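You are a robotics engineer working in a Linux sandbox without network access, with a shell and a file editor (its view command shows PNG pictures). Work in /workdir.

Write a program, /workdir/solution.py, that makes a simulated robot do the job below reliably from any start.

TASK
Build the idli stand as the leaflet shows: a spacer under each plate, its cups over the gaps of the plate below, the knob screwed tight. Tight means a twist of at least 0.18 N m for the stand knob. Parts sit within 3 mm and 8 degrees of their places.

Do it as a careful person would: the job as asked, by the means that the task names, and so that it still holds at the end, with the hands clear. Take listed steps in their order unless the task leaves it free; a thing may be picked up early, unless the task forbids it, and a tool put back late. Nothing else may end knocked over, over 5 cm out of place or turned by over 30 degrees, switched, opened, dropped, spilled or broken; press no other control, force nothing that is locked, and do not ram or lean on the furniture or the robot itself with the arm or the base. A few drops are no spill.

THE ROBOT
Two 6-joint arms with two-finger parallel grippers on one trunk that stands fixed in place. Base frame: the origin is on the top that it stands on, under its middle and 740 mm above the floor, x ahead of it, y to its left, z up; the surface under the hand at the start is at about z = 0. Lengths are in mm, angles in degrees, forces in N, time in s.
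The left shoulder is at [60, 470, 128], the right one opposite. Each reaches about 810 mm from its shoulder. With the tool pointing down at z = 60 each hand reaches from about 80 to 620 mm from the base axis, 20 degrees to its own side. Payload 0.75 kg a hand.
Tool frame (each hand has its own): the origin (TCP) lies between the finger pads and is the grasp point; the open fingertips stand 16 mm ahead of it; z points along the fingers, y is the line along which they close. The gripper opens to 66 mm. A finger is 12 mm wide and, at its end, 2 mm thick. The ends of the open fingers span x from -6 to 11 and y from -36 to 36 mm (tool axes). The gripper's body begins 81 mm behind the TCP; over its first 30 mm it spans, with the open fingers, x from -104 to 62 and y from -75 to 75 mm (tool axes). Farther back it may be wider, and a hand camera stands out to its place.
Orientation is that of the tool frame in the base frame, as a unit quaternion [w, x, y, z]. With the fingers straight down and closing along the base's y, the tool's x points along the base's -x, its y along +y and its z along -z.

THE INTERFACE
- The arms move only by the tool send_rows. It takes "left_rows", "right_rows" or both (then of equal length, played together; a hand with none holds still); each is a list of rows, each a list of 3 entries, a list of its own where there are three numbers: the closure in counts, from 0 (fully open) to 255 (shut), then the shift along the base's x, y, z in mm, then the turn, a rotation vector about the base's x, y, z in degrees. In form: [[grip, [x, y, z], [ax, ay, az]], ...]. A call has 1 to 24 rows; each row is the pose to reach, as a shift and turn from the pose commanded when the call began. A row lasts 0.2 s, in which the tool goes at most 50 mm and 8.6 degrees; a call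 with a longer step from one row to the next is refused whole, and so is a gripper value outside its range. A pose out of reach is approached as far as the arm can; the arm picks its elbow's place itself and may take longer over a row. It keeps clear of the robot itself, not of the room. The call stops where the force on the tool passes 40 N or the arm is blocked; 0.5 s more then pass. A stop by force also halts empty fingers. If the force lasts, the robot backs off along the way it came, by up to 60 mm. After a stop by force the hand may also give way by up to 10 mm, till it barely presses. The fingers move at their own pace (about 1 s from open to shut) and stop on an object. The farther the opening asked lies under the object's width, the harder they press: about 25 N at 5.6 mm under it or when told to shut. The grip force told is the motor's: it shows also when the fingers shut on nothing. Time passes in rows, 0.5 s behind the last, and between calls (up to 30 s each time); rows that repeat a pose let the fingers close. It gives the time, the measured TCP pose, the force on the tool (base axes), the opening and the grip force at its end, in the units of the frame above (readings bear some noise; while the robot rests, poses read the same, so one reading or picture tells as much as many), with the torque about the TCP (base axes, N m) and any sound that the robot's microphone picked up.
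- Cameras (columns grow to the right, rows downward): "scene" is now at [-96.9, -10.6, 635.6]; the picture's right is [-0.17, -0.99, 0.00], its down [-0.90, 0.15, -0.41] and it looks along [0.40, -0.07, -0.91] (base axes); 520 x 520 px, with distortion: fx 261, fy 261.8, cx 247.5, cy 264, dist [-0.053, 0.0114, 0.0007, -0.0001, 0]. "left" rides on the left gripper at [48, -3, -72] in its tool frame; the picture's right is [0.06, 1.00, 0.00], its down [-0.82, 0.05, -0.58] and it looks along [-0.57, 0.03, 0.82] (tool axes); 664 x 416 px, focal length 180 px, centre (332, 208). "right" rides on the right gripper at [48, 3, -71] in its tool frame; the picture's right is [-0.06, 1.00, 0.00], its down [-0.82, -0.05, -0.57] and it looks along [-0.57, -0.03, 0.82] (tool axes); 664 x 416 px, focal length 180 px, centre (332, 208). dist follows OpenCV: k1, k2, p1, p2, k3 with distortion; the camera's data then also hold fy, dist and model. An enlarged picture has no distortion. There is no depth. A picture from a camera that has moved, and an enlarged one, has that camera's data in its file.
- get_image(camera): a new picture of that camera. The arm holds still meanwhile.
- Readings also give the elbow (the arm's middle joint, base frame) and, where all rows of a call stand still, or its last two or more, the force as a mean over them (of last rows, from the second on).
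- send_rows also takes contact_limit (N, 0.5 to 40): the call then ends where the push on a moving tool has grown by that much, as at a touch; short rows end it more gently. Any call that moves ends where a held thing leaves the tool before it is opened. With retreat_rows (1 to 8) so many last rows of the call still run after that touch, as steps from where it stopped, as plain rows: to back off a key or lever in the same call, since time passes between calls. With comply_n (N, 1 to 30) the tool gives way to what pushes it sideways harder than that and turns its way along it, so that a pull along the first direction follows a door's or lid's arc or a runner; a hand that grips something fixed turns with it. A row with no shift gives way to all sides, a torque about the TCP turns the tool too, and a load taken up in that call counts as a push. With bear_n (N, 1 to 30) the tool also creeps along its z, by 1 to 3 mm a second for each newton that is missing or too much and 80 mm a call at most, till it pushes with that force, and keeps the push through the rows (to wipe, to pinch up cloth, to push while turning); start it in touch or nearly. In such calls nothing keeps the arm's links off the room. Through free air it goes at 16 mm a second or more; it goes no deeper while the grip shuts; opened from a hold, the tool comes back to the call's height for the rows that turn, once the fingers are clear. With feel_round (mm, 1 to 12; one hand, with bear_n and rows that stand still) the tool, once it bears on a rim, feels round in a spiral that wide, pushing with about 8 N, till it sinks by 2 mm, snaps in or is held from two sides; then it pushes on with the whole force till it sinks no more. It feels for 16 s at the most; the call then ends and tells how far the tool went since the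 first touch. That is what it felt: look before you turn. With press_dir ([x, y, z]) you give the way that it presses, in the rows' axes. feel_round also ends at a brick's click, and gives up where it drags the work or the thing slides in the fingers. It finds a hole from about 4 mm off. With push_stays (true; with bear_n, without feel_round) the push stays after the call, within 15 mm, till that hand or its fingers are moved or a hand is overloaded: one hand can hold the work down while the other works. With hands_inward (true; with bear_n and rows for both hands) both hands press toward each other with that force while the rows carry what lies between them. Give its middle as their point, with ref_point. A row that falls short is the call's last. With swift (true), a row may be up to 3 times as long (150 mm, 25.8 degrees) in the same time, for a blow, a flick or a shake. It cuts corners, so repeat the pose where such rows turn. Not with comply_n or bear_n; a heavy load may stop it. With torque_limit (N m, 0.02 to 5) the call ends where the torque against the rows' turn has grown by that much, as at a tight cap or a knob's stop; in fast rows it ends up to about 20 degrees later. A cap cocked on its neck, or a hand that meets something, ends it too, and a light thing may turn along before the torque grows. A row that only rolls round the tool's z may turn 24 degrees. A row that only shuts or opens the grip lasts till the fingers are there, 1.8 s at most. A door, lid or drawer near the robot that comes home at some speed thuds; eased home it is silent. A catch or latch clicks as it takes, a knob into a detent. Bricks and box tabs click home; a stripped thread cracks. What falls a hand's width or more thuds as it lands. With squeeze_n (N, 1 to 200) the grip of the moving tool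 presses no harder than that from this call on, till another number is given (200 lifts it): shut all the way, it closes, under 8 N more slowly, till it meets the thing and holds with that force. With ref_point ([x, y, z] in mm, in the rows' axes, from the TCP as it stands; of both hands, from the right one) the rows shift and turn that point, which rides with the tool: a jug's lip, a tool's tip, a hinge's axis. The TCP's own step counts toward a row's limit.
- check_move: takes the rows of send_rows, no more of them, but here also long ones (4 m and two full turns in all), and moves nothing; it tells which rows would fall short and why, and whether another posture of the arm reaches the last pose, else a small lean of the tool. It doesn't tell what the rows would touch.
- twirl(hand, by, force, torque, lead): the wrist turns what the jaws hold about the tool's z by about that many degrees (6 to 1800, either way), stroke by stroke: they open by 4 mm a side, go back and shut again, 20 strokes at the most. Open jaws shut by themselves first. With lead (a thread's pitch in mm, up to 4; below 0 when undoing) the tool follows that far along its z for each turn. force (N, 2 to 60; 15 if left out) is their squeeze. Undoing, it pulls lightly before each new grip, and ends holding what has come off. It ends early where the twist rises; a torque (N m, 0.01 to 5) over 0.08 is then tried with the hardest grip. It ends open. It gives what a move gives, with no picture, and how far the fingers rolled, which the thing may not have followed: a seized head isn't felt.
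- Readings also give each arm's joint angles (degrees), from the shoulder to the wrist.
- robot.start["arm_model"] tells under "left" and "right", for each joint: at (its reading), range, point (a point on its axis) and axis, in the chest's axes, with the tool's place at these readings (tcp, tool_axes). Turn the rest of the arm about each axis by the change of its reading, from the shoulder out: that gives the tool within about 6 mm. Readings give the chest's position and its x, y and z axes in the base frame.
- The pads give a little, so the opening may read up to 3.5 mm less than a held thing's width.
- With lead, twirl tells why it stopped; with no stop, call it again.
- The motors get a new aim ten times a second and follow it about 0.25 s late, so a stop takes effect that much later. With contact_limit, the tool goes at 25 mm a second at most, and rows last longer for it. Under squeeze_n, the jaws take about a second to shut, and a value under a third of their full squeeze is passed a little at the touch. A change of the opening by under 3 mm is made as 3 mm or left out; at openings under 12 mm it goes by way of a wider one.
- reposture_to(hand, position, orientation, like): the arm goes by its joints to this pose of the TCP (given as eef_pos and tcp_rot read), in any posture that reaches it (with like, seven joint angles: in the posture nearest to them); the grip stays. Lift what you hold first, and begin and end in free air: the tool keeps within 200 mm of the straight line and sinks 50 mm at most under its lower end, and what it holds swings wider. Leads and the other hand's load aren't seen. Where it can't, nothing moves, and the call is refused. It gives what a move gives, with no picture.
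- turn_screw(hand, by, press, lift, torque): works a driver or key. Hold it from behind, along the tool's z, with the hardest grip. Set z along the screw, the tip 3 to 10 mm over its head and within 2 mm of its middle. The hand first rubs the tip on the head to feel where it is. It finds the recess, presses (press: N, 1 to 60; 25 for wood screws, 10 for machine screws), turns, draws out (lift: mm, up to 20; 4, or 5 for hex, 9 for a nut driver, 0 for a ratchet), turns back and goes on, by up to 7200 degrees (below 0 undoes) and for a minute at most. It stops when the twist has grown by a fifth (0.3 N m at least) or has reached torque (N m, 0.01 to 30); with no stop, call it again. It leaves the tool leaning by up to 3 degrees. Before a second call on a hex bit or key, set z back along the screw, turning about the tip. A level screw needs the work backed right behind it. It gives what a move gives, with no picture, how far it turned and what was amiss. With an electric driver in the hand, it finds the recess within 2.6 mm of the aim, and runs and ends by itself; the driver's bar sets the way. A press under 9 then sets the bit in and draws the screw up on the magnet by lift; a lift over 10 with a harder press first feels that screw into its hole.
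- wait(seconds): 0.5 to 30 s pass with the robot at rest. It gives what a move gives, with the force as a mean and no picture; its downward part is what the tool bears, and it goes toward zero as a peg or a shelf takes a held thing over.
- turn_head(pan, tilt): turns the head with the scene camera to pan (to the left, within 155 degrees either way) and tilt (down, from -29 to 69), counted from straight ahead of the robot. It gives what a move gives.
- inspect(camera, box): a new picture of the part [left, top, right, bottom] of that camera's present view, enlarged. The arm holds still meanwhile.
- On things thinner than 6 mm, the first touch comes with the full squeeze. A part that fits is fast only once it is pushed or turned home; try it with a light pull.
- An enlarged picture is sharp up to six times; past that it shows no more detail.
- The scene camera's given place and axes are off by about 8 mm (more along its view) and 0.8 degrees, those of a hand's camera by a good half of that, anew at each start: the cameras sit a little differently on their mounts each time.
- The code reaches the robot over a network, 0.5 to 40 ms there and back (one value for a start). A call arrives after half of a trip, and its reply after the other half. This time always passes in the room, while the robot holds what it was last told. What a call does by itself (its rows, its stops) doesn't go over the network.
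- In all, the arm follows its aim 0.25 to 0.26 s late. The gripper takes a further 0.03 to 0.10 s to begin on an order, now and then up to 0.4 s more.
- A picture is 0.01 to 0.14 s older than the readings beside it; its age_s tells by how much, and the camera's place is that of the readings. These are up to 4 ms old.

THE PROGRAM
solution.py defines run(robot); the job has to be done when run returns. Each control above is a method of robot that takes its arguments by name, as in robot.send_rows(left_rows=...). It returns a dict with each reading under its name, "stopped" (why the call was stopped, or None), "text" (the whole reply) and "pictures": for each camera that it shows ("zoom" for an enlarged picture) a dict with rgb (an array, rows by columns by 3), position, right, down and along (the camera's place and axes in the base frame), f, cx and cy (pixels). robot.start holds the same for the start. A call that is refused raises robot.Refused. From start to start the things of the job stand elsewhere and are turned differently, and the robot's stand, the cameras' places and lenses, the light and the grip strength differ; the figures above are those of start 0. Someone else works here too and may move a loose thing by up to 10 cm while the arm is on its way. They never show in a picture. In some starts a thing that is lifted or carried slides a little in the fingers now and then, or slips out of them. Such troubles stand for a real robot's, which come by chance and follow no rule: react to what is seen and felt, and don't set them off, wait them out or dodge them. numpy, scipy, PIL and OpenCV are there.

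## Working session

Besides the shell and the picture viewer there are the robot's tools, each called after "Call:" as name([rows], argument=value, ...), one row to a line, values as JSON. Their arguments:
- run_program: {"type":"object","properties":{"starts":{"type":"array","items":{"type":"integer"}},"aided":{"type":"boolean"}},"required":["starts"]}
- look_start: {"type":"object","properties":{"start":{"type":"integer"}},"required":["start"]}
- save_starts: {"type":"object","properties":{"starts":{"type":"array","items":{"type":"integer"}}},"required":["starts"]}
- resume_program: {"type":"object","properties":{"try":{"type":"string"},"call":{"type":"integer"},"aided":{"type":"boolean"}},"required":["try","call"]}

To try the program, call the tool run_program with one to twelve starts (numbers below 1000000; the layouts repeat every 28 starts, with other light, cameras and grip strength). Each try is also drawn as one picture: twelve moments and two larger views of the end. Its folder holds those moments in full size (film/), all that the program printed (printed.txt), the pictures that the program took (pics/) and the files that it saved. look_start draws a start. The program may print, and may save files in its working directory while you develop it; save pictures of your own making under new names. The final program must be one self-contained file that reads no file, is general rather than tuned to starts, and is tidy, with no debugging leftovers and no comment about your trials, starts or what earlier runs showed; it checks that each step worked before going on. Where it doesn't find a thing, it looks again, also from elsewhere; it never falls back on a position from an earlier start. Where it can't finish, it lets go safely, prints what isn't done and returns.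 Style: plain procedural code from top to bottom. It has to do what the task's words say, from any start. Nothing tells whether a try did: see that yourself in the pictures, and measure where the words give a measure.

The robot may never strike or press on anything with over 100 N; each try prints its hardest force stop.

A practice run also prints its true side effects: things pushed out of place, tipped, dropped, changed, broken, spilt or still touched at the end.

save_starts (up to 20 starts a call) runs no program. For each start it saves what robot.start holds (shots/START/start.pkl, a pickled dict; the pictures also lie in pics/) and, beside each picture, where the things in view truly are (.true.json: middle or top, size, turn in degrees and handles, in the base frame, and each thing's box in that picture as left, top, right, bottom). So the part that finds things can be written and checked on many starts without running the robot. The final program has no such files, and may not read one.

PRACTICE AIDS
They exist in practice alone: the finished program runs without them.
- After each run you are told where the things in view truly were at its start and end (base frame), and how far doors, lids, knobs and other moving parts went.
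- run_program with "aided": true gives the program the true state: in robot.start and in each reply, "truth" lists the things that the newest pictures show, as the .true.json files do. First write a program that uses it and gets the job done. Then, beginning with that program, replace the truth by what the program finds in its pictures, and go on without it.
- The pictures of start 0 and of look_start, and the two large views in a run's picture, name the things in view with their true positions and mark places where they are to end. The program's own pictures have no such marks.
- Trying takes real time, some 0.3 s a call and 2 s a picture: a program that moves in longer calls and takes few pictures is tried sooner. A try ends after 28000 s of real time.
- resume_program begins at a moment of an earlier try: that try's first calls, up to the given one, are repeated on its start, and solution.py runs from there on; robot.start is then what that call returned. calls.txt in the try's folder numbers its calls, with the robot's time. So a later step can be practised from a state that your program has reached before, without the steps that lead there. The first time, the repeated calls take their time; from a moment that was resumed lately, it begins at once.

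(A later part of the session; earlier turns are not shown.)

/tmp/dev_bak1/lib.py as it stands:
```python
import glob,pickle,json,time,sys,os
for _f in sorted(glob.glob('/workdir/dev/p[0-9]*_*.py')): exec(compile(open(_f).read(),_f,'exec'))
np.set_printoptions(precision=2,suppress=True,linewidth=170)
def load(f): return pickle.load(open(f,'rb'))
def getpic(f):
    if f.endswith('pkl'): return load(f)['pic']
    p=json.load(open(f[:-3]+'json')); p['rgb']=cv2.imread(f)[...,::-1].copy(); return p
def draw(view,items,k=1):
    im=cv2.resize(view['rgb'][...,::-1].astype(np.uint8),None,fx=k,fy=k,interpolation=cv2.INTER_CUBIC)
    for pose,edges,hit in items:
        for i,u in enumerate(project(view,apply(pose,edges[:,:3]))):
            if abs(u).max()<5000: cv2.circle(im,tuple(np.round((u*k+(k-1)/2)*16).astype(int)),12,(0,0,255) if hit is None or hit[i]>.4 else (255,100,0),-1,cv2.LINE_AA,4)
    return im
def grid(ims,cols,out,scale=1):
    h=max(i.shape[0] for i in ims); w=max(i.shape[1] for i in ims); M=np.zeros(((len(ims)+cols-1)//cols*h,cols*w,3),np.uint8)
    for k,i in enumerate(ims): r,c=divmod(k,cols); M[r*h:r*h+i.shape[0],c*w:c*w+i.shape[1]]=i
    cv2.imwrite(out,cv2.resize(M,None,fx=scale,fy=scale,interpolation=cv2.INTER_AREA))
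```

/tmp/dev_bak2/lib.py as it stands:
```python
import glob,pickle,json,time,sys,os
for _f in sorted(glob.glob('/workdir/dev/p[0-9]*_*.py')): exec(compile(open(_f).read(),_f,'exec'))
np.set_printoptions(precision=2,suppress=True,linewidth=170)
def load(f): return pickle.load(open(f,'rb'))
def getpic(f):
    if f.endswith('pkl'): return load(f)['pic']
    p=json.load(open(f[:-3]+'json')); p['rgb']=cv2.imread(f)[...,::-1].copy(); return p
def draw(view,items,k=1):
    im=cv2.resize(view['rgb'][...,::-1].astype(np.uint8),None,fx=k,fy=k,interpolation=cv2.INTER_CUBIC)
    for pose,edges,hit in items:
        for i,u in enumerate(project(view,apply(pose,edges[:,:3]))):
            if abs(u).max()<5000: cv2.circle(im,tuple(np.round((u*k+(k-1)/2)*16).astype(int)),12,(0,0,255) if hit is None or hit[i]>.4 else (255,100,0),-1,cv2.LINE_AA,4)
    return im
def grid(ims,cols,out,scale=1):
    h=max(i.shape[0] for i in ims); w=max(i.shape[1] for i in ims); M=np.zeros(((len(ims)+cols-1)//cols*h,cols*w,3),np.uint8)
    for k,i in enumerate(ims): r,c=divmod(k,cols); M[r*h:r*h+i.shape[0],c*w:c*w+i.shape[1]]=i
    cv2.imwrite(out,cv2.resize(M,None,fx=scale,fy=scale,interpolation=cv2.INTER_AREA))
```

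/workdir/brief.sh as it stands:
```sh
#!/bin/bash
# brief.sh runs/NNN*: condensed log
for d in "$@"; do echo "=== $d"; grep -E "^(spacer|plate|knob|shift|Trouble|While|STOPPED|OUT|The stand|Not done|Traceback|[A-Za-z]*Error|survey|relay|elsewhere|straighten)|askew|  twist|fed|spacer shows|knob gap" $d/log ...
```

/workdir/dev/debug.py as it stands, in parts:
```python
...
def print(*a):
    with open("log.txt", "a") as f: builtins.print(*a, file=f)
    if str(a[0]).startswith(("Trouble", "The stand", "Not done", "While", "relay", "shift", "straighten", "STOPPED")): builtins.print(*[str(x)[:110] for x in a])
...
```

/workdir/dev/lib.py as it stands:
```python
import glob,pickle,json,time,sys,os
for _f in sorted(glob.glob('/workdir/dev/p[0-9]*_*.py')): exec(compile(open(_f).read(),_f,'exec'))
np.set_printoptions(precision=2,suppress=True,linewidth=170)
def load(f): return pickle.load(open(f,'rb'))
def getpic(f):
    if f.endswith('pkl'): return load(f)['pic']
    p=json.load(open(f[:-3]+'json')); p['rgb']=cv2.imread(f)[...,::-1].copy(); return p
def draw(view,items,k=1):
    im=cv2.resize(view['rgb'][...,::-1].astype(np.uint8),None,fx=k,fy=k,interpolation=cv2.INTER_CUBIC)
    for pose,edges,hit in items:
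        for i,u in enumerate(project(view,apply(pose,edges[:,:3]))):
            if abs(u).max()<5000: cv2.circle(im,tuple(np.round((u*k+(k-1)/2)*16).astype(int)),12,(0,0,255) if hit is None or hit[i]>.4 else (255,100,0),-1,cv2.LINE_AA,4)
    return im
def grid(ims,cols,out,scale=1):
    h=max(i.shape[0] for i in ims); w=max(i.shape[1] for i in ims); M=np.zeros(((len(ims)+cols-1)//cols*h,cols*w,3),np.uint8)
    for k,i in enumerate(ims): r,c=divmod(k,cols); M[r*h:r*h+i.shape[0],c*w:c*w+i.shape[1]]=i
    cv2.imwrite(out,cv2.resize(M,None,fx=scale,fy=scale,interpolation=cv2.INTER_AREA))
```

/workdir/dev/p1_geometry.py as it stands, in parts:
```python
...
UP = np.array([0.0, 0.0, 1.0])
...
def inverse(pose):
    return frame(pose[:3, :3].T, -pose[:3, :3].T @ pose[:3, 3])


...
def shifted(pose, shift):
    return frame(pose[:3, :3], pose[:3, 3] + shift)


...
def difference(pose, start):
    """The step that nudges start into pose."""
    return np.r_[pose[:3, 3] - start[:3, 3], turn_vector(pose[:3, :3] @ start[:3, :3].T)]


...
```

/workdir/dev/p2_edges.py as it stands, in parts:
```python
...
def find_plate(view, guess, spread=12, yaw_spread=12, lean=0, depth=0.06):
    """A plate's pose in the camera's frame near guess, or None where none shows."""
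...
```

Call:
run_program(starts=[41,97,28,57,86,115,32,61,90,119,36,65])

```text
start 41: the program ran to its end; ended at 524 s after 376 calls; force stops 0; side effects: none; picture: runs/026_start41/film.png
truly, at the start (base frame, mm): idli stand base middle [355.0, 26.0, 79.0], turned -86.0 degrees; spacer middle [475.0, 16.0, 8.0], turned -122.0 degrees; idli plate middle [286.0, 353.0, 13.0], turned 14.0 degrees; spacer middle [241.0, 180.0, 8.0], turned -59.0 degrees; idli plate middle [286.0, -252.0, 13.0], turned -108.0 degrees; spacer middle [494.0, 284.0, 8.0], turned 15.0 degrees; idli plate middle [567.0, -205.0, 13.0], turned 120.0 degrees; stand knob middle [502.0, 229.0, 17.0], turned -2.0 degrees; leaflet middle [649.0, 273.0, 133.0], turned -92.0 degrees
truly, at the end (base frame, mm): idli stand base middle [290.0, 30.0, 79.0], turned -86.0 degrees; idli plate middle [290.0, 30.0, 133.0], turned -42.0 degrees; spacer middle [290.0, 30.0, 52.0], turned -60.0 degrees; idli plate middle [290.0, 29.0, 65.0], turned -41.0 degrees; spacer middle [290.0, 30.0, 86.0], turned 12.0 degrees; idli plate middle [290.0, 30.0, 99.0], turned -176.0 degrees; stand knob middle [290.0, 30.0, 162.0], turned -43.0 degrees; leaflet middle [649.0, 273.0, 133.0], turned -92.0 degrees
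Trouble: the plate doesn't show between the fingers
shift left 8 -56 [-60.   0.   0.] 0.3
The stand is built and its knob is tight.

start 97: the program ran to its end; ended at 488 s after 351 calls; force stops 0; side effects: none; picture: runs/026_start97/film.png
truly, at the start (base frame, mm): idli stand base middle [355.0, 26.0, 79.0], turned -86.0 degrees; spacer middle [475.0, 16.0, 8.0], turned -122.0 degrees; idli plate middle [286.0, 353.0, 13.0], turned 14.0 degrees; spacer middle [241.0, 180.0, 8.0], turned -59.0 degrees; idli plate middle [286.0, -252.0, 13.0], turned -108.0 degrees; spacer middle [494.0, 284.0, 8.0], turned 15.0 degrees; idli plate middle [567.0, -205.0, 13.0], turned 120.0 degrees; stand knob middle [502.0, 229.0, 17.0], turned -2.0 degrees; leaflet middle [649.0, 273.0, 133.0], turned -92.0 degrees
truly, at the end (base frame, mm): idli stand base middle [352.0, 28.0, 79.0], turned -87.0 degrees; idli plate middle [351.0, 28.0, 133.0], turned -42.0 degrees; spacer middle [352.0, 28.0, 86.0], turned -57.0 degrees; idli plate middle [352.0, 28.0, 65.0], turned -132.0 degrees; spacer middle [352.0, 28.0, 120.0], turned 9.0 degrees; idli plate middle [352.0, 28.0, 99.0], turned -177.0 degrees; stand knob middle [352.0, 28.0, 162.0], turned -40.0 degrees; leaflet middle [649.0, 273.0, 133.0], turned -92.0 degrees
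STOPPED stopped in row 5 (right hand): the held thing left the tool; the comma [ 277. -256.   61.] plate
Trouble: the right arm was stopped: stopped in row 5 (right hand): the held thing left the tool; the commanded
The stand is built and its knob is tight.

start 28: the program ran to its end; ended at 490 s after 356 calls; force stops 0; side effects: none; picture: runs/026_start28/film.png
truly, at the start (base frame, mm): idli stand base middle [202.0, -70.0, 79.0], turned -103.0 degrees; spacer middle [364.0, 172.0, 8.0], turned -82.0 degrees; idli plate middle [115.0, 168.0, 13.0], turned 97.0 degrees; spacer middle [300.0, 254.0, 8.0], turned 66.0 degrees; idli plate middle [232.0, -314.0, 13.0], turned -140.0 degrees; spacer middle [254.0, 93.0, 8.0], turned -25.0 degrees; idli plate middle [511.0, -255.0, 13.0], turned -75.0 degrees; stand knob middle [356.0, 13.0, 17.0], turned -24.0 degrees; leaflet middle [564.0, 126.0, 133.0], turned -90.0 degrees
truly, at the end (base frame, mm): idli stand base middle [200.0, -70.0, 79.0], turned -104.0 degrees; spacer middle [200.0, -71.0, 86.0], turned -123.0 degrees; idli plate middle [200.0, -70.0, 99.0], turned 166.0 degrees; spacer middle [200.0, -70.0, 120.0], turned 26.0 degrees; idli plate middle [200.0, -71.0, 65.0], turned -149.0 degrees; spacer middle [201.0, -70.0, 52.0], turned -65.0 degrees; idli plate middle [200.0, -70.0, 133.0], turned -60.0 degrees; stand knob middle [200.0, -70.0, 162.0], turned -33.0 degrees
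Trouble: the plate isn't where it was seen
STOPPED stopped in row 14 (left hand): the held thing left the tool; the comma [274.  84. 199.] spacer
Trouble: the left arm was stopped: stopped in row 14 (left hand): the held thing left the tool; the commanded 
The stand is built and its knob is tight.

start 57: the program ran to its end; ended at 463 s after 328 calls; force stops 0; side effects: none; picture: runs/026_start57/film.png
truly, at the start (base frame, mm): idli stand base middle [221.0, 47.0, 79.0], turned -79.0 degrees; spacer middle [286.0, 324.0, 8.0], turned 26.0 degrees; idli plate middle [125.0, 282.0, 13.0], turned -87.0 degrees; spacer middle [297.0, 264.0, 8.0], turned -17.0 degrees; idli plate middle [142.0, -241.0, 13.0], turned 121.0 degrees; spacer middle [248.0, -93.0, 8.0], turned 36.0 degrees; idli plate middle [422.0, -300.0, 13.0], turned 27.0 degrees; stand knob middle [392.0, 104.0, 17.0], turned 46.0 degrees; leaflet middle [569.0, 287.0, 133.0], turned -89.0 degrees
truly, at the end (base frame, mm): idli stand base middle [222.0, 50.0, 79.0], turned -80.0 degrees; spacer middle [222.0, 50.0, 120.0], turned -3.0 degrees; idli plate middle [222.0, 50.0, 65.0], turned -125.0 degrees; spacer middle [222.0, 49.0, 86.0], turned -36.0 degrees; idli plate middle [222.0, 50.0, 99.0], turned 99.0 degrees; spacer middle [222.0, 50.0, 52.0], turned 55.0 degrees; idli plate middle [222.0, 50.0, 133.0], turned 53.0 degrees; stand knob middle [222.0, 50.0, 162.0], turned -61.0 degrees; leaflet middle [569.0, 287.0, 133.0], turned -89.0 degrees
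STOPPED stopped in row 12 (left hand): the held thing left the tool; the comma [293. 202. 200.] spacer
Trouble: the left arm was stopped: stopped in row 12 (left hand): the held thing left the tool; the commanded 
The stand is built and its knob is tight.

start 86: the program ran to its end; ended at 447 s after 322 calls; force stops 0; side effects: none; picture: runs/026_start86/film.png
truly, at the start (base frame, mm): idli stand base middle [311.0, -41.0, 79.0], turned -94.0 degrees; spacer middle [337.0, 90.0, 8.0], turned 118.0 degrees; idli plate middle [289.0, 244.0, 13.0], turned 22.0 degrees; spacer middle [451.0, 44.0, 8.0], turned -27.0 degrees; idli plate middle [168.0, -260.0, 13.0], turned -103.0 degrees; spacer middle [463.0, -130.0, 8.0], turned -44.0 degrees; idli plate middle [442.0, -359.0, 13.0], turned 119.0 degrees; stand knob middle [435.0, 89.0, 17.0], turned 90.0 degrees; leaflet middle [649.0, 114.0, 133.0], turned -93.0 degrees
truly, at the end (base frame, mm): idli stand base middle [310.0, -42.0, 79.0], turned -94.0 degrees; spacer middle [310.0, -42.0, 52.0], turned 124.0 degrees; idli plate middle [310.0, -42.0, 99.0], turned -4.0 degrees; spacer middle [311.0, -42.0, 86.0], turned -11.0 degrees; idli plate middle [311.0, -42.0, 65.0], turned -139.0 degrees; spacer middle [310.0, -42.0, 120.0], turned -85.0 degrees; idli plate middle [311.0, -42.0, 133.0], turned 130.0 degrees; stand knob middle [310.0, -42.0, 162.0], turned 85.0 degrees
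The stand is built and its knob is tight.

start 115: the program ran to its end; ended at 466 s after 333 calls; force stops 0; side effects: none; picture: runs/026_start115/film.png
truly, at the start (base frame, mm): idli stand base middle [179.0, -11.0, 79.0], turned -92.0 degrees; spacer middle [342.0, 232.0, 8.0], turned -155.0 degrees; idli plate middle [114.0, 234.0, 13.0], turned 65.0 degrees; spacer middle [369.0, 109.0, 8.0], turned 134.0 degrees; idli plate middle [142.0, -232.0, 13.0], turned 119.0 degrees; spacer middle [211.0, 376.0, 8.0], turned -103.0 degrees; idli plate middle [401.0, -218.0, 13.0], turned -164.0 degrees; stand knob middle [310.0, 27.0, 17.0], turned 164.0 degrees; leaflet middle [506.0, 237.0, 133.0], turned -90.0 degrees
truly, at the end (base frame, mm): idli stand base middle [194.0, -21.0, 79.0], turned -92.0 degrees; spacer middle [194.0, -21.0, 86.0], turned 144.0 degrees; idli plate middle [194.0, -21.0, 99.0], turned 87.0 degrees; spacer middle [195.0, -21.0, 52.0], turned 67.0 degrees; idli plate middle [194.0, -20.0, 65.0], turned 132.0 degrees; spacer middle [194.0, -21.0, 120.0], turned -52.0 degrees; idli plate middle [195.0, -20.0, 133.0], turned -138.0 degrees; stand knob middle [194.0, -21.0, 162.0], turned -170.0 degrees; leaflet middle [506.0, 237.0, 133.0], turned -90.0 degrees
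shift right -8 34 [ 15. -13.   0.] 1.0
The stand is built and its knob is tight.

start 32: the program ran to its end; ended at 505 s after 359 calls; force stops 0; side effects: none; picture: runs/026_start32/film.png
truly, at the start (base frame, mm): idli stand base middle [166.0, -59.0, 79.0], turned -90.0 degrees; spacer middle [252.0, 312.0, 8.0], turned -165.0 degrees; idli plate middle [88.0, 263.0, 13.0], turned -30.0 degrees; spacer middle [330.0, 113.0, 8.0], turned -6.0 degrees; idli plate middle [54.0, -272.0, 13.0], turned -176.0 degrees; spacer middle [360.0, -40.0, 8.0], turned -121.0 degrees; idli plate middle [442.0, -317.0, 13.0], turned 170.0 degrees; stand knob middle [288.0, 53.0, 17.0], turned -167.0 degrees; leaflet middle [514.0, 159.0, 133.0], turned -90.0 degrees
truly, at the end (base frame, mm): idli stand base middle [196.0, -72.0, 79.0], turned -91.0 degrees; spacer middle [195.0, -72.0, 120.0], turned 130.0 degrees; idli plate middle [195.0, -72.0, 99.0], turned -1.0 degrees; spacer middle [195.0, -71.0, 86.0], turned -23.0 degrees; idli plate middle [196.0, -71.0, 65.0], turned -136.0 degrees; spacer middle [196.0, -72.0, 52.0], turned 156.0 degrees; idli plate middle [196.0, -72.0, 133.0], turned -137.0 degrees; stand knob middle [196.0, -72.0, 162.0], turned 131.0 degrees; leaflet middle [514.0, 159.0, 133.0], turned -90.0 degrees
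shift right -15 37 [ 28. -10.   0.] 1.3
Trouble: the spacer isn't where it was seen
The stand is built and its knob is tight.

start 61: the program ran to its end; ended at 433 s after 312 calls; force stops 0; side effects: none; picture: runs/026_start61/film.png
truly, at the start (base frame, mm): idli stand base middle [264.0, 10.0, 79.0], turned -89.0 degrees; spacer middle [429.0, 194.0, 8.0], turned -126.0 degrees; idli plate middle [152.0, 252.0, 13.0], turned 132.0 degrees; spacer middle [467.0, 129.0, 8.0], turned 162.0 degrees; idli plate middle [179.0, -295.0, 13.0], turned 100.0 degrees; spacer middle [409.0, -6.0, 8.0], turned -125.0 degrees; idli plate middle [437.0, -294.0, 13.0], turned 108.0 degrees; stand knob middle [469.0, 5.0, 17.0], turned 141.0 degrees; leaflet middle [614.0, 206.0, 133.0], turned -89.0 degrees
truly, at the end (base frame, mm): idli stand base middle [260.0, 18.0, 79.0], turned -90.0 degrees; idli plate middle [260.0, 18.0, 65.0], turned 136.0 degrees; spacer middle [260.0, 18.0, 86.0], turned 138.0 degrees; idli plate middle [260.0, 18.0, 99.0], turned 90.0 degrees; spacer middle [260.0, 18.0, 52.0], turned -93.0 degrees; idli plate middle [259.0, 18.0, 133.0], turned 135.0 degrees; stand knob middle [260.0, 18.0, 162.0], turned 121.0 degrees; leaflet middle [614.0, 206.0, 133.0], turned -89.0 degrees
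The stand is built and its knob is tight.

start 90: the program ran to its end; ended at 471 s after 337 calls; force stops 0; side effects: none; picture: runs/026_start90/film.png
truly, at the start (base frame, mm): idli stand base middle [220.0, -33.0, 79.0], turned -89.0 degrees; spacer middle [296.0, 155.0, 8.0], turned 173.0 degrees; idli plate middle [138.0, 263.0, 13.0], turned 110.0 degrees; spacer middle [339.0, 233.0, 8.0], turned -142.0 degrees; idli plate middle [137.0, -256.0, 13.0], turned -125.0 degrees; spacer middle [448.0, -98.0, 8.0], turned -142.0 degrees; idli plate middle [395.0, -272.0, 13.0], turned 96.0 degrees; stand knob middle [362.0, 128.0, 17.0], turned -12.0 degrees; leaflet middle [564.0, 208.0, 133.0], turned -90.0 degrees
truly, at the end (base frame, mm): idli stand base middle [267.0, -94.0, 79.0], turned -86.0 degrees; spacer middle [267.0, -94.0, 86.0], turned 156.0 degrees; idli plate middle [267.0, -93.0, 133.0], turned 137.0 degrees; spacer middle [267.0, -94.0, 120.0], turned -173.0 degrees; idli plate middle [267.0, -94.0, 65.0], turned -132.0 degrees; idli plate middle [267.0, -94.0, 99.0], turned 93.0 degrees; stand knob middle [267.0, -94.0, 162.0], turned -69.0 degrees; leaflet middle [564.0, 208.0, 133.0], turned -90.0 degrees
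The stand is built and its knob is tight.

start 119: the program ran to its end; ended at 503 s after 363 calls; force stops 0; side effects: none; picture: runs/026_start119/film.png
truly, at the start (base frame, mm): idli stand base middle [369.0, 60.0, 79.0], turned -78.0 degrees; spacer middle [351.0, 284.0, 8.0], turned 156.0 degrees; idli plate middle [120.0, 189.0, 13.0], turned -133.0 degrees; spacer middle [354.0, 417.0, 8.0], turned 108.0 degrees; idli plate middle [226.0, -192.0, 13.0], turned -93.0 degrees; spacer middle [529.0, 50.0, 8.0], turned -2.0 degrees; idli plate middle [488.0, -164.0, 13.0], turned -15.0 degrees; stand knob middle [451.0, 259.0, 17.0], turned -171.0 degrees; leaflet middle [665.0, 265.0, 133.0], turned -89.0 degrees
truly, at the end (base frame, mm): idli stand base middle [372.0, 66.0, 79.0], turned -79.0 degrees; spacer middle [372.0, 67.0, 86.0], turned 137.0 degrees; idli plate middle [372.0, 66.0, 99.0], turned -80.0 degrees; spacer middle [372.0, 67.0, 120.0], turned 57.0 degrees; idli plate middle [373.0, 66.0, 133.0], turned -126.0 degrees; spacer middle [372.0, 66.0, 52.0], turned 15.0 degrees; idli plate middle [373.0, 66.0, 65.0], turned -35.0 degrees; stand knob middle [372.0, 66.0, 162.0], turned 146.0 degrees; leaflet middle [665.0, 265.0, 133.0], turned -89.0 degrees
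Trouble: the knob isn't where it was seen
The stand is built and its knob is tight.

start 36: the program ran to its end; ended at 441 s after 307 calls; force stops 0; side effects: none; picture: runs/026_start36/film.png
truly, at the start (base frame, mm): idli stand base middle [185.0, 0.0, 79.0], turned -90.0 degrees; spacer middle [260.0, 269.0, 8.0], turned -107.0 degrees; idli plate middle [71.0, 222.0, 13.0], turned -170.0 degrees; spacer middle [355.0, 189.0, 8.0], turned -132.0 degrees; idli plate middle [127.0, -267.0, 13.0], turned -17.0 degrees; spacer middle [306.0, -43.0, 8.0], turned -176.0 degrees; idli plate middle [380.0, -223.0, 13.0], turned 46.0 degrees; stand knob middle [294.0, 207.0, 17.0], turned -177.0 degrees; leaflet middle [519.0, 194.0, 133.0], turned -90.0 degrees
truly, at the end (base frame, mm): idli stand base middle [184.0, -3.0, 79.0], turned -90.0 degrees; spacer middle [184.0, -2.0, 120.0], turned -171.0 degrees; idli plate middle [184.0, -3.0, 65.0], turned -135.0 degrees; spacer middle [184.0, -3.0, 86.0], turned 155.0 degrees; idli plate middle [184.0, -3.0, 99.0], turned -90.0 degrees; spacer middle [184.0, -3.0, 52.0], turned -124.0 degrees; idli plate middle [184.0, -3.0, 133.0], turned 45.0 degrees; stand knob middle [184.0, -3.0, 162.0], turned 106.0 degrees; leaflet middle [519.0, 194.0, 133.0], turned -90.0 degrees
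The stand is built and its knob is tight.

start 65: the program ran to its end; ended at 465 s after 338 calls; force stops 0; side effects: none; picture: runs/026_start65/film.png
truly, at the start (base frame, mm): idli stand base middle [191.0, 16.0, 79.0], turned -88.0 degrees; spacer middle [297.0, 284.0, 8.0], turned -133.0 degrees; idli plate middle [137.0, 271.0, 13.0], turned 32.0 degrees; spacer middle [314.0, 218.0, 8.0], turned 175.0 degrees; idli plate middle [110.0, -182.0, 13.0], turned -94.0 degrees; spacer middle [283.0, -165.0, 8.0], turned -41.0 degrees; idli plate middle [459.0, -228.0, 13.0], turned 78.0 degrees; stand knob middle [387.0, 243.0, 17.0], turned -22.0 degrees; leaflet middle [559.0, 200.0, 133.0], turned -90.0 degrees
truly, at the end (base frame, mm): idli stand base middle [190.0, 14.0, 79.0], turned -87.0 degrees; spacer middle [191.0, 15.0, 120.0], turned -148.0 degrees; idli plate middle [190.0, 15.0, 99.0], turned 92.0 degrees; spacer middle [190.0, 14.0, 86.0], turned 90.0 degrees; idli plate middle [190.0, 14.0, 65.0], turned -133.0 degrees; spacer middle [190.0, 14.0, 52.0], turned 2.0 degrees; idli plate middle [191.0, 15.0, 133.0], turned 136.0 degrees; stand knob middle [190.0, 14.0, 162.0], turned -122.0 degrees; leaflet middle [559.0, 200.0, 133.0], turned -90.0 degrees
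Trouble: the spacer isn't where it was seen
The stand is built and its knob is tight.
```

```bash
cd /workdir && ./brief.sh runs/026_start41 runs/026_start28 runs/026_start57 runs/026_start90 | grep -v fed | cut -c1-220
```

```text
=== runs/026_start41
survey [('p', [299.0, -259.0]), ('p', [298.0, 346.0]), ('p', [579.0, -212.0]), ('s', [252.0, 173.0]), ('s', [505.0, 277.0]), ('s', [487.0, 5.0])] [[578.0, 483.0], [562.0,
elsewhere left [506.  24.   0.] [('p', [299.0, -259.0]), ('p', [298.0, 346.0]), ('p', [579.0, -212.0]), ('s', [252.0, 173.0]), ('s', [505.0, 277.0]), ('s', [487.0, 5.0]),
spacer left 8 -57 -56 0.2 t 61.3 call 57
  spacer shows -0.11 0.49
plate right 22 62 38 1.7 t 52.9 call 78
Trouble: the plate doesn't show between the fingers
survey [('p', [299.0, -256.0]), ('p', [298.0, 346.0]), ('p', [579.0, -212.0]), ('s', [505.0, 277.0]), ('s', [487.0, 5.0])] [[578.0, 483.0], [562.0, 61.0]]
elsewhere left [507.  25.   0.] [('p', [299.0, -256.0]), ('p', [298.0, 346.0]), ('p', [579.0, -212.0]), ('s', [505.0, 277.0]), ('s', [487.0, 5.0]), ('k', [517.0, 225.0])]
plate right 22 22 77 1.7 t 124.5 call 115
  askew -0.1
  spacer shows 0.47 0.11
spacer left 8 -53 -56 0.4 t 134.3 call 140
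  spacer shows -0.06 0.46
plate right 22 6 71 1.6 t 167.0 call 161
  askew -0.0
  spacer shows 0.49 -0.0
shift left 8 -56 [-60.   0.   0.] 0.3
spacer left 30 -87 -61 4.9 t 253.7 call 199
  spacer shows -0.1 0.45
plate left 0 -17 -72 0.0 t 285.7 call 223
  askew -0.1
  knob gap 5.0 0.11
knob left 15 -38 -61 0.8 t 315.2 call 247
  knob gap 6.0 0.48
  knob gap 6.0 0.48
  twist 0.297 6
  knob gap -1.5 0.54
The stand is built and its knob is tight.
=== runs/026_start28
survey [('p', [224.0, -312.0]), ('p', [104.0, 171.0]), ('p', [504.0, -251.0]), ('k', [347.0, 16.0]), ('s', [353.0, 176.0]), ('s', [244.0, 96.0]), ('s', [289.0, 258.0])] [
spacer left 15 -54 -86 0.8 t 34.8 call 53
  spacer shows -0.07 0.51
plate right 0 64 56 0.1 t 54.5 call 74
  askew -0.2
  spacer shows 0.51 0.06
spacer left 15 -45 -86 0.8 t 84.8 call 97
  spacer shows -0.05 0.5
plate left 15 -92 -112 1.8 t 145.3 call 118
Trouble: the plate isn't where it was seen
survey [('p', [73.0, 255.0]), ('p', [504.0, -251.0]), ('k', [347.0, 16.0]), ('s', [289.0, 258.0])] [[461.0, 343.0], [467.0, -82.0]]
plate left 8 -147 -72 4.6 t 156.6 call 132
  askew 0.1
  spacer shows 0.59 -0.0
spacer left 15 -43 -86 0.8 t 194.3 call 158
STOPPED stopped in row 14 (left hand): the held thing left the tool; the comma [274.  84. 199.] spacer
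Trouble: the left arm was stopped: stopped in row 14 (left hand): the held thing left the tool; the commanded pose is now the measured one
  spacer shows 0.59 0.01
survey [('p', [504.0, -251.0]), ('k', [347.0, 16.0]), ('s', [289.0, 141.0])] [[461.0, 343.0], [467.0, -82.0]]
spacer left 15 -55 -86 0.8 t 213.9 call 179
  spacer shows -0.09 0.6
plate right 0 36 53 0.1 t 115.2 call 204
  askew -0.2
  knob gap -2.5 0.13
knob left 15 -98 -86 1.3 t 248.6 call 229
  knob gap 6.5 0.49
  knob gap 6.5 0.49
  twist 0.273 6
  knob gap -2.0 0.53
The stand is built and its knob is tight.
=== runs/026_start57
survey [('p', [127.0, 280.0]), ('p', [144.0, -243.0]), ('p', [424.0, -302.0]), ('s', [288.0, 321.0]), ('k', [393.0, 101.0]), ('s', [299.0, 262.0]), ('s', [249.0, -95.0])]
spacer right 8 73 82 0.5 t 53.9 call 53
  spacer shows -0.08 0.53
plate left -8 -71 -107 0.6 t 32.2 call 76
  askew -0.1
  spacer shows 0.58 0.03
spacer left 0 -51 -69 0.0 t 117.3 call 99
  spacer shows -0.13 0.48
plate right 8 90 70 0.7 t 86.4 call 120
  askew -0.5
  spacer shows 0.5 -0.02
spacer left 0 -33 -69 0.0 t 145.9 call 145
STOPPED stopped in row 12 (left hand): the held thing left the tool; the comma [293. 202. 200.] spacer
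Trouble: the left arm was stopped: stopped in row 12 (left hand): the held thing left the tool; the commanded pose is now the measured one
  spacer shows 0.5 -0.02
survey [('p', [424.0, -302.0]), ('s', [296.0, 259.0]), ('k', [393.0, 101.0])] [[476.0, 495.0], [483.0, 75.0]]
spacer left 0 -42 -69 0.0 t 197.7 call 166
  spacer shows -0.1 0.54
plate right 8 45 73 0.7 t 179.6 call 187
  askew -0.3
  knob gap -2.0 0.1
knob left 0 12 -69 0.8 t 226.3 call 210
  knob gap 5.5 0.47
  knob gap 5.5 0.46
  twist 0.313 7
  knob gap -2.5 0.54
The stand is built and its knob is tight.
=== runs/026_start90
survey [('p', [132.0, -255.0]), ('p', [135.0, 265.0]), ('p', [389.0, -272.0]), ('s', [336.0, 233.0]), ('k', [359.0, 128.0]), ('s', [292.0, 155.0]), ('s', [443.0, -98.0])]
spacer right 8 44 61 0.4 t 52.8 call 53
  spacer shows -0.06 0.58
plate right 0 71 65 0.0 t 82.4 call 74
  askew -0.2
  spacer shows 0.6 -0.0
spacer left 22 -54 -70 2.3 t 32.9 call 97
  spacer shows -0.07 0.6
plate right 0 51 48 0.1 t 112.7 call 123
  askew -0.2
  spacer shows 0.6 -0.01
spacer left 22 -41 -70 2.1 t 148.0 call 147
  spacer shows -0.08 0.58
plate left 22 -70 -42 8.2 t 207.9 call 169
  askew 0.1
  knob gap 5.0 0.1
knob left 22 -49 -70 2.4 t 239.7 call 193
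  knob gap 6.5 0.48
  knob gap 6.5 0.48
  twist 0.293 10
  knob gap -1.5 0.52
The stand is built and its knob is tight.
```

View /workdir/runs/026_start28/film.png

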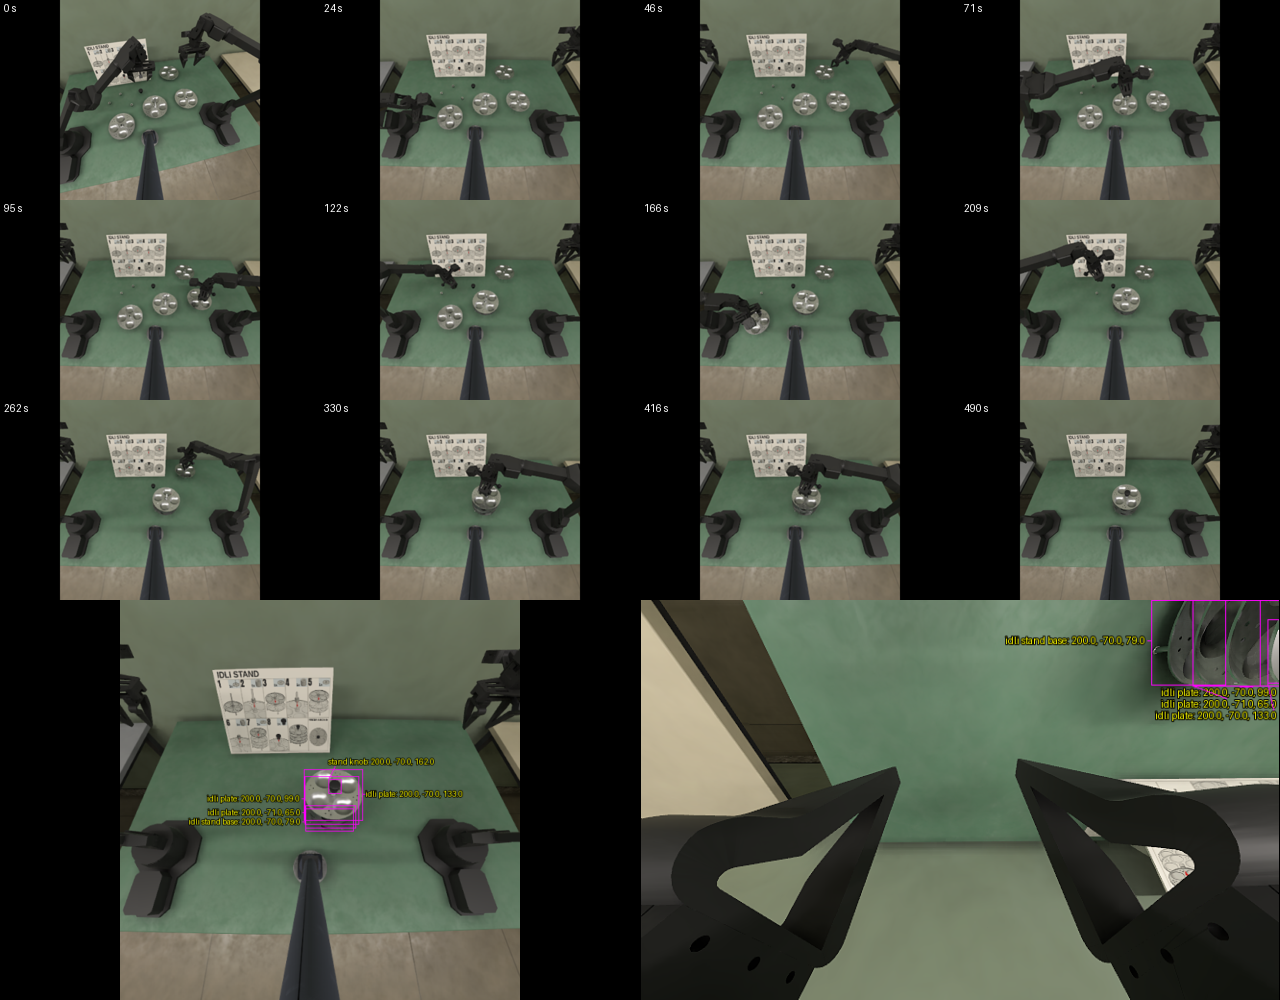

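```bash
cd /workdir && grep -n -B14 -A4 "doesn't show" runs/026_start41/log.txt | cut -c1-200; sed -n 84,96p runs/026_start41/calls.txt | cut -c1-200; for d in runs/026_*; do echo $d; grep -E "  held" $d/log.txt | awk '{printf "%s %s |", $2, $3} END {print ""}'; done
```

```text
70-  stand [366.9  19.1  30.1] 4.1 0.07 12 0.73
71-     k043_plate (0.36, 5)
72-     k044_plate (0.37, 5)
73-     k045_plate None
74-  held plate 20.8 [-0.06 -0.15  0.   -0.03  0.08  0.08]
75-     k046_plate (0.45, 5)
76-  scene-arm [ 0.48 -0.17 -0.91 -0.3   0.74  0.09] 5 0.45
77-  fed 9 [-0.11 -1.33 11.49  0.15 -0.17 -0.06]
78-     k047_plate None
79-     k048_plate None
80-     k049_plate None
81-     k050_plate None
82-     k051_plate None
83-     k052_plate None
84:Trouble: the plate doesn't show between the fingers
85-CHECKPOINT t100 call 100
86-     k053_plate (0.73, 12)
87-  stand [366.7  19.1  30. ] 4.1 0.02 12 0.73
88-     k054_plate (0.74, 12)
84 97.8 s send_rows
85 99.4 s send_rows
86 100.9 s send_rows
87 101.0 s inspect
88 101.5 s inspect
89 105.8 s send_rows
90 105.8 s inspect
91 106.3 s inspect
92 107.5 s send_rows
93 108.4 s send_rows
94 110.1 s send_rows
95 110.2 s inspect
96 110.8 s inspect
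runs/026_start115
spacer 15.8 |spacer 15.8 |plate 20.5 |plate 20.5 |plate 20.5 |spacer 15.8 |spacer 15.8 |plate 21.1 |plate 21.1 |plate 21.1 |spacer 15.7 |spacer 15.7 |plate 19.9 |plate 19.9 |plate 19.9 |knob 30.2 |
runs/026_start119
spacer 15.6 |spacer 15.6 |plate 20.8 |plate 20.8 |plate 20.8 |spacer 16.8 |spacer 16.8 |plate 20.0 |plate 20.0 |plate 20.0 |spacer 16.0 |spacer 16.0 |plate 20.8 |plate 20.8 |plate 20.0 |knob 30.4 |
runs/026_start28
spacer 15.9 |spacer 15.9 |plate 20.0 |plate 20.0 |plate 20.0 |spacer 16.5 |spacer 16.5 |plate 20.0 |plate 20.0 |plate 20.0 |spacer 15.9 |spacer 15.9 |plate 20.0 |plate 20.0 |plate 20.0 |knob 30.2 |
runs/026_start32
spacer 16.5 |spacer 16.5 |plate 20.8 |plate 20.8 |plate 20.8 |spacer 16.2 |spacer 16.2 |plate 19.8 |plate 19.8 |plate 19.8 |spacer 16.5 |spacer 16.5 |plate 19.8 |plate 19.8 |plate 19.8 |knob 30.4 |
runs/026_start36
spacer 16.4 |spacer 16.4 |plate 21.3 |plate 21.3 |plate 21.3 |spacer 16.4 |spacer 16.4 |plate 20.6 |plate 20.6 |plate 20.6 |spacer 15.7 |spacer 15.7 |plate 21.0 |plate 21.0 |plate 21.0 |knob 30.1 |
runs/026_start41
spacer 17.0 |spacer 17.0 |plate 20.8 |plate 20.8 |plate 19.8 |plate 19.8 |plate 19.8 |spacer 15.7 |spacer 15.7 |plate 19.8 |plate 19.8 |plate 19.8 |spacer 16.6 |spacer 16.6 |plate 19.8 |plate 19.8 |plate 19.8 |knob 30.4 |
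runs/026_start57
spacer 16.6 |spacer 16.6 |plate 20.5 |plate 20.5 |plate 20.5 |spacer 16.6 |spacer 16.6 |plate 20.7 |plate 20.7 |plate 20.7 |spacer 15.6 |spacer 15.6 |plate 20.0 |plate 20.0 |plate 20.0 |knob 30.1 |
runs/026_start61
spacer 16.5 |spacer 16.5 |plate 20.0 |plate 20.0 |plate 20.0 |spacer 16.5 |spacer 16.5 |plate 21.3 |plate 21.3 |plate 21.3 |spacer 15.9 |spacer 15.9 |plate 20.0 |plate 20.0 |plate 20.0 |knob 30.2 |
runs/026_start65
spacer 17.1 |spacer 17.1 |plate 21.1 |plate 21.1 |plate 21.1 |spacer 16.1 |spacer 16.1 |plate 20.1 |plate 20.1 |plate 20.1 |spacer 16.1 |spacer 16.1 |plate 21.4 |plate 21.4 |plate 21.4 |knob 30.4 |
runs/026_start86
spacer 15.9 |spacer 15.9 |plate 21.3 |plate 21.3 |plate 21.3 |spacer 16.9 |spacer 16.9 |plate 20.0 |plate 20.0 |plate 20.0 |spacer 16.6 |spacer 16.6 |plate 21.3 |plate 21.3 |plate 21.3 |knob 30.4 |
runs/026_start90
spacer 17.0 |spacer 17.0 |plate 20.0 |plate 20.0 |plate 20.0 |spacer 17.0 |spacer 17.0 |plate 21.5 |plate 21.5 |plate 21.5 |spacer 16.6 |spacer 16.6 |plate 21.5 |plate 21.5 |plate 21.5 |knob 30.3 |
runs/026_start97
spacer 16.0 |spacer 16.0 |plate 21.0 |plate 21.0 |plate 21.0 |spacer 16.8 |spacer 16.8 |plate 20.0 |plate 20.0 |plate 20.0 |spacer 15.8 |spacer 15.8 |plate 20.8 |plate 20.0 |plate 20.0 |knob 30.4 |
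```

```bash
cd /workdir && for d in runs/026_*; do echo $d $(grep -E "  twist|knob gap|askew" $d/log.txt | tr -s ' ' | tr '\n' ';'); done; for d in runs/026_*; do echo $d $(grep -E "  fed" $d/log.txt | wc -l) ; done; ls runs/026_start41 | head -30; cat runs/026_start41/printed.txt | tail -20
```

```text
runs/026_start115 askew -0.1; askew -0.1; askew -0.1; knob gap -2.5 0.13; knob gap 6.5 0.48; knob gap 6.5 0.47; twist 0.293 6; knob gap -2.0 0.52;
runs/026_start119 askew -0.1; askew 0.1; askew -0.5; knob gap -1.0 0.08; knob gap -1.0 0.09; knob gap 6.0 0.45; knob gap 6.0 0.45; twist 0.27 8; twist 0.333 3; knob gap -1.5 0.51;
runs/026_start28 askew -0.2; askew 0.1; askew -0.2; knob gap -2.5 0.13; knob gap 6.5 0.49; knob gap 6.5 0.49; twist 0.273 6; knob gap -2.0 0.53;
runs/026_start32 askew -0.2; askew 0.1; askew -0.4; knob gap -2.0 0.12; knob gap 6.5 0.48; knob gap 6.0 0.48; twist 0.3 9; knob gap -2.0 0.53;
runs/026_start36 askew 0.1; askew 0.2; askew 0.1; knob gap 8.0 0.12; knob gap 7.0 0.46; knob gap 7.0 0.46; twist 0.288 5; knob gap -1.0 0.54;
runs/026_start41 askew -0.1; askew -0.0; askew -0.1; knob gap 5.0 0.11; knob gap 6.0 0.48; knob gap 6.0 0.48; twist 0.297 6; knob gap -1.5 0.54;
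runs/026_start57 askew -0.1; askew -0.5; askew -0.3; knob gap -2.0 0.1; knob gap 5.5 0.47; knob gap 5.5 0.46; twist 0.313 7; knob gap -2.5 0.54;
runs/026_start61 askew 0.4; askew 0.1; askew -0.2; knob gap 5.5 0.1; knob gap 7.0 0.48; knob gap 7.0 0.48; twist 0.287 7; knob gap -1.0 0.53;
runs/026_start65 askew -0.1; askew -0.4; askew -0.0; knob gap -2.5 0.13; knob gap 6.0 0.45; knob gap 6.0 0.45; twist 0.283 8; knob gap -2.0 0.53;
runs/026_start86 askew -0.1; askew 0.0; askew -0.2; knob gap -2.0 0.1; knob gap 6.0 0.46; knob gap 6.0 0.46; twist 0.273 5; knob gap -2.0 0.53;
runs/026_start90 askew -0.2; askew -0.2; askew 0.1; knob gap 5.0 0.1; knob gap 6.5 0.48; knob gap 6.5 0.48; twist 0.293 10; knob gap -1.5 0.52;
runs/026_start97 askew 0.1; askew 0.1; askew 0.1; knob gap 4.0 0.09; knob gap 8.0 0.42; knob gap 8.0 0.41; twist 0.273 6; knob gap -1.0 0.55;
runs/026_start115 9
runs/026_start119 8
runs/026_start28 9
runs/026_start32 7
runs/026_start36 7
runs/026_start41 9
runs/026_start57 7
runs/026_start61 8
runs/026_start65 8
runs/026_start86 8
runs/026_start90 7
runs/026_start97 8
c115.job
c140.job
c161.job
c185.job
c199.job
c223.job
c247.job
c269.job
c57.job
c78.job
calls.txt
film
film.png
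k001_plate.pkl
k002_plate.pkl
k003_plate.pkl
k004_plate.pkl
k005_plate.pkl
k006_plate.pkl
k007_plate.pkl
k008_plate.pkl
k009_plate.pkl
k010_plate.pkl
k011_plate.pkl
k012_plate.pkl
k013_plate.pkl
k014_plate.pkl
k015_plate.pkl
k016_plate.pkl
k017_plate.pkl
Trouble: the plate doesn't show between the fingers
shift left 8 -56 [-60.   0.   0.] 0.3
The stand is built and its knob is tight.
```

```bash
cd /workdir && cat show.py | head -40; sed -n 55,78p runs/026_start41/log.txt | cut -c1-160; python3 show.py /tmp/a.png 2 1 runs/026_start41/k039*.pkl runs/026_start41/k043*.pkl runs/026_start41/k046*.pkl runs/026_start41/k047*.pkl runs/026_start41/k050*.pkl
```

```text
# show.py out cols scale files... : kept sightings with their fitted outline
exec(open('/workdir/dev/lib.py').read())
ims=[]
for f in sys.argv[4:]:
    d=load(f); v=d['view']; v['rgb']=v['rgb'].astype(np.float32); fit=d['fit']; items=[]
    kind=f.rsplit('_',1)[1][:-4]
    if fit:
        e={'plate':lambda p:PLATE_EDGES,'spacer':spacer_edges,'knob':knob_edges}.get(kind,lambda p:PLATE_EDGES)(fit['pose'])
        items=[(fit['pose'],e,fit['hit'] if len(fit['hit'])==len(e) else None)]
    im=draw(v,items); cv2.putText(im,os.path.basename(f)[:-4]+(' %.2f'%fit['score'] if fit else ' -'),(5,18),0,0.6,(0,255,255),2); ims.append(im)
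grid(ims,int(sys.argv[2]),sys.argv[1],float(sys.argv[3]))
     k035_plate (0.73, 12)
  stand [366.9  19.1  30.1] 4.1 0.05 12 0.73
     k036_spacer None
  spacer shows -0.11 0.49
CHECKPOINT c78 call 78
plate right 22 62 38 1.7 t 52.9 call 78
     k037_plate (0.59, 9)
  saw plate [-0.16 -0.13  0.38] 0.17
     k038_plate (0.49, 7)
  saw plate [-0.04  0.54 -0.26] 0.09
     k039_plate (0.37, 5)
     k040_plate (0.37, 5)
     k041_plate None
  held plate 20.8 [ 1.48 -0.5   1.42  0.13 -0.29  0.17]
     k042_plate (0.73, 12)
  stand [366.9  19.1  30.1] 4.1 0.07 12 0.73
     k043_plate (0.36, 5)
     k044_plate (0.37, 5)
     k045_plate None
  held plate 20.8 [-0.06 -0.15  0.   -0.03  0.08  0.08]
     k046_plate (0.45, 5)
  scene-arm [ 0.48 -0.17 -0.91 -0.3   0.74  0.09] 5 0.45
  fed 9 [-0.11 -1.33 11.49  0.15 -0.17 -0.06]
     k047_plate None
```

View /tmp/a.png

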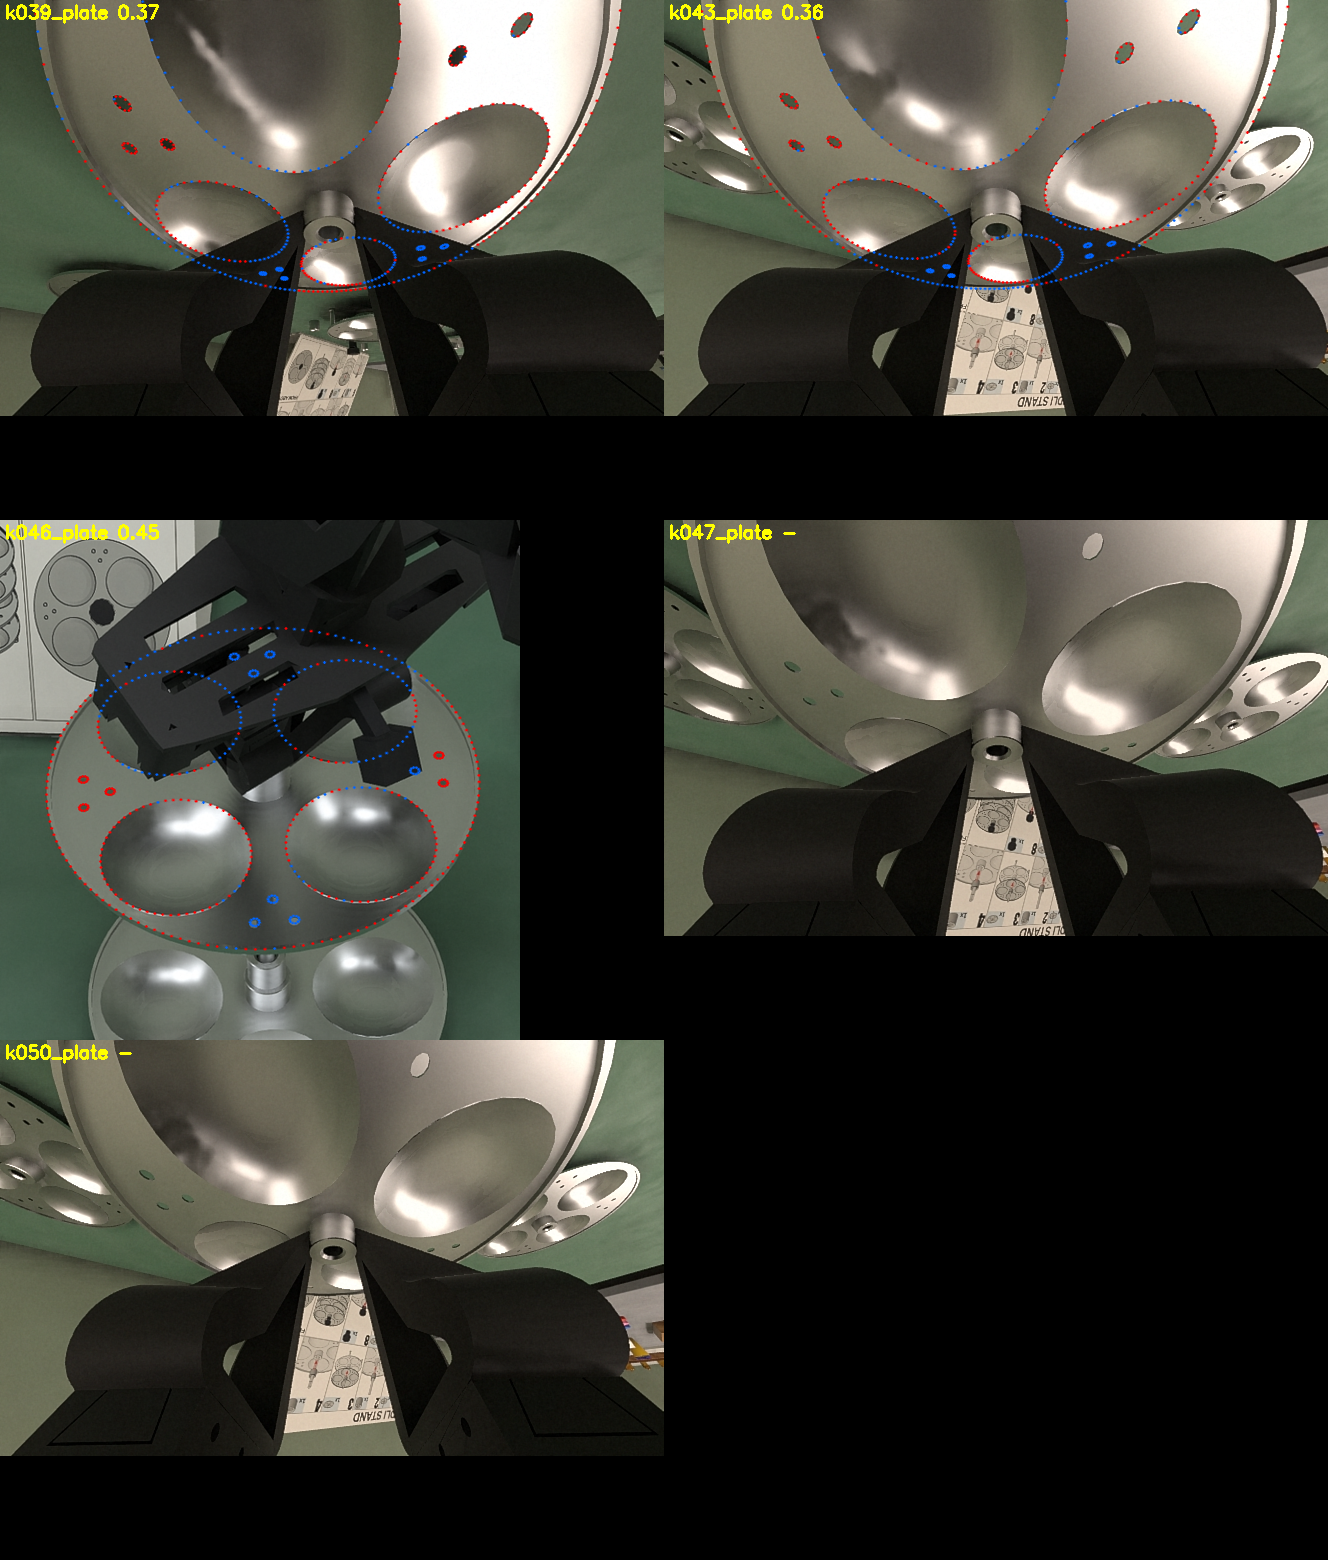

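```bash
cd /workdir && cat dev/lib.py | head -30; cat > /tmp/t1.py <<'E'
exec(open('/workdir/dev/lib.py').read())
import time
d=load('runs/026_start41/k047_plate.pkl'); v=d['view']; v['rgb']=v['rgb'].astype(np.float32)
g=d['guess']
for lean in (0,6,10,14):
  for drop in (0,5,10):
    t=time.time()
    fit=find_plate(v,inverse(v['pose'])@shifted(g,-drop*UP),spread=14,yaw_spread=12,lean=lean)
    print(lean,drop, fit and (round(fit['score'],2),fit['holes'],round(fit['cups'],2),difference(v['pose']@fit['pose'],g).round(1)), round(time.time()-t,2))
E
python3 /tmp/t1.py
```

```text
import glob,pickle,json,time,sys,os
for _f in sorted(glob.glob('/workdir/dev/p[0-9]*_*.py')): exec(compile(open(_f).read(),_f,'exec'))
np.set_printoptions(precision=2,suppress=True,linewidth=170)
def load(f): return pickle.load(open(f,'rb'))
def getpic(f):
    if f.endswith('pkl'): return load(f)['pic']
    p=json.load(open(f[:-3]+'json')); p['rgb']=cv2.imread(f)[...,::-1].copy(); return p
def draw(view,items,k=1):
    im=cv2.resize(view['rgb'][...,::-1].astype(np.uint8),None,fx=k,fy=k,interpolation=cv2.INTER_CUBIC)
    for pose,edges,hit in items:
        for i,u in enumerate(project(view,apply(pose,edges[:,:3]))):
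            if abs(u).max()<5000: cv2.circle(im,tuple(np.round((u*k+(k-1)/2)*16).astype(int)),12,(0,0,255) if hit is None or hit[i]>.4 else (255,100,0),-1,cv2.LINE_AA,4)
    return im
def grid(ims,cols,out,scale=1):
    h=max(i.shape[0] for i in ims); w=max(i.shape[1] for i in ims); M=np.zeros(((len(ims)+cols-1)//cols*h,cols*w,3),np.uint8)
    for k,i in enumerate(ims): r,c=divmod(k,cols); M[r*h:r*h+i.shape[0],c*w:c*w+i.shape[1]]=i
    cv2.imwrite(out,cv2.resize(M,None,fx=scale,fy=scale,interpolation=cv2.INTER_AREA))
0 0 None 0.26
0 5 None 0.21
0 10 None 0.19
6 0 (0.36, 5, np.float64(0.53), array([-0.4, -0.3, -0.2, -2.3,  4.1, 11.3])) 0.49
6 5 (0.36, 5, np.float64(0.53), array([-0.4, -0.3, -0.2, -2.3,  4.1, 11.3])) 0.49
6 10 None 0.49
10 0 None 0.47
10 5 None 0.48
10 10 None 0.48
14 0 None 0.48
14 5 None 0.5
14 10 None 0.5
```

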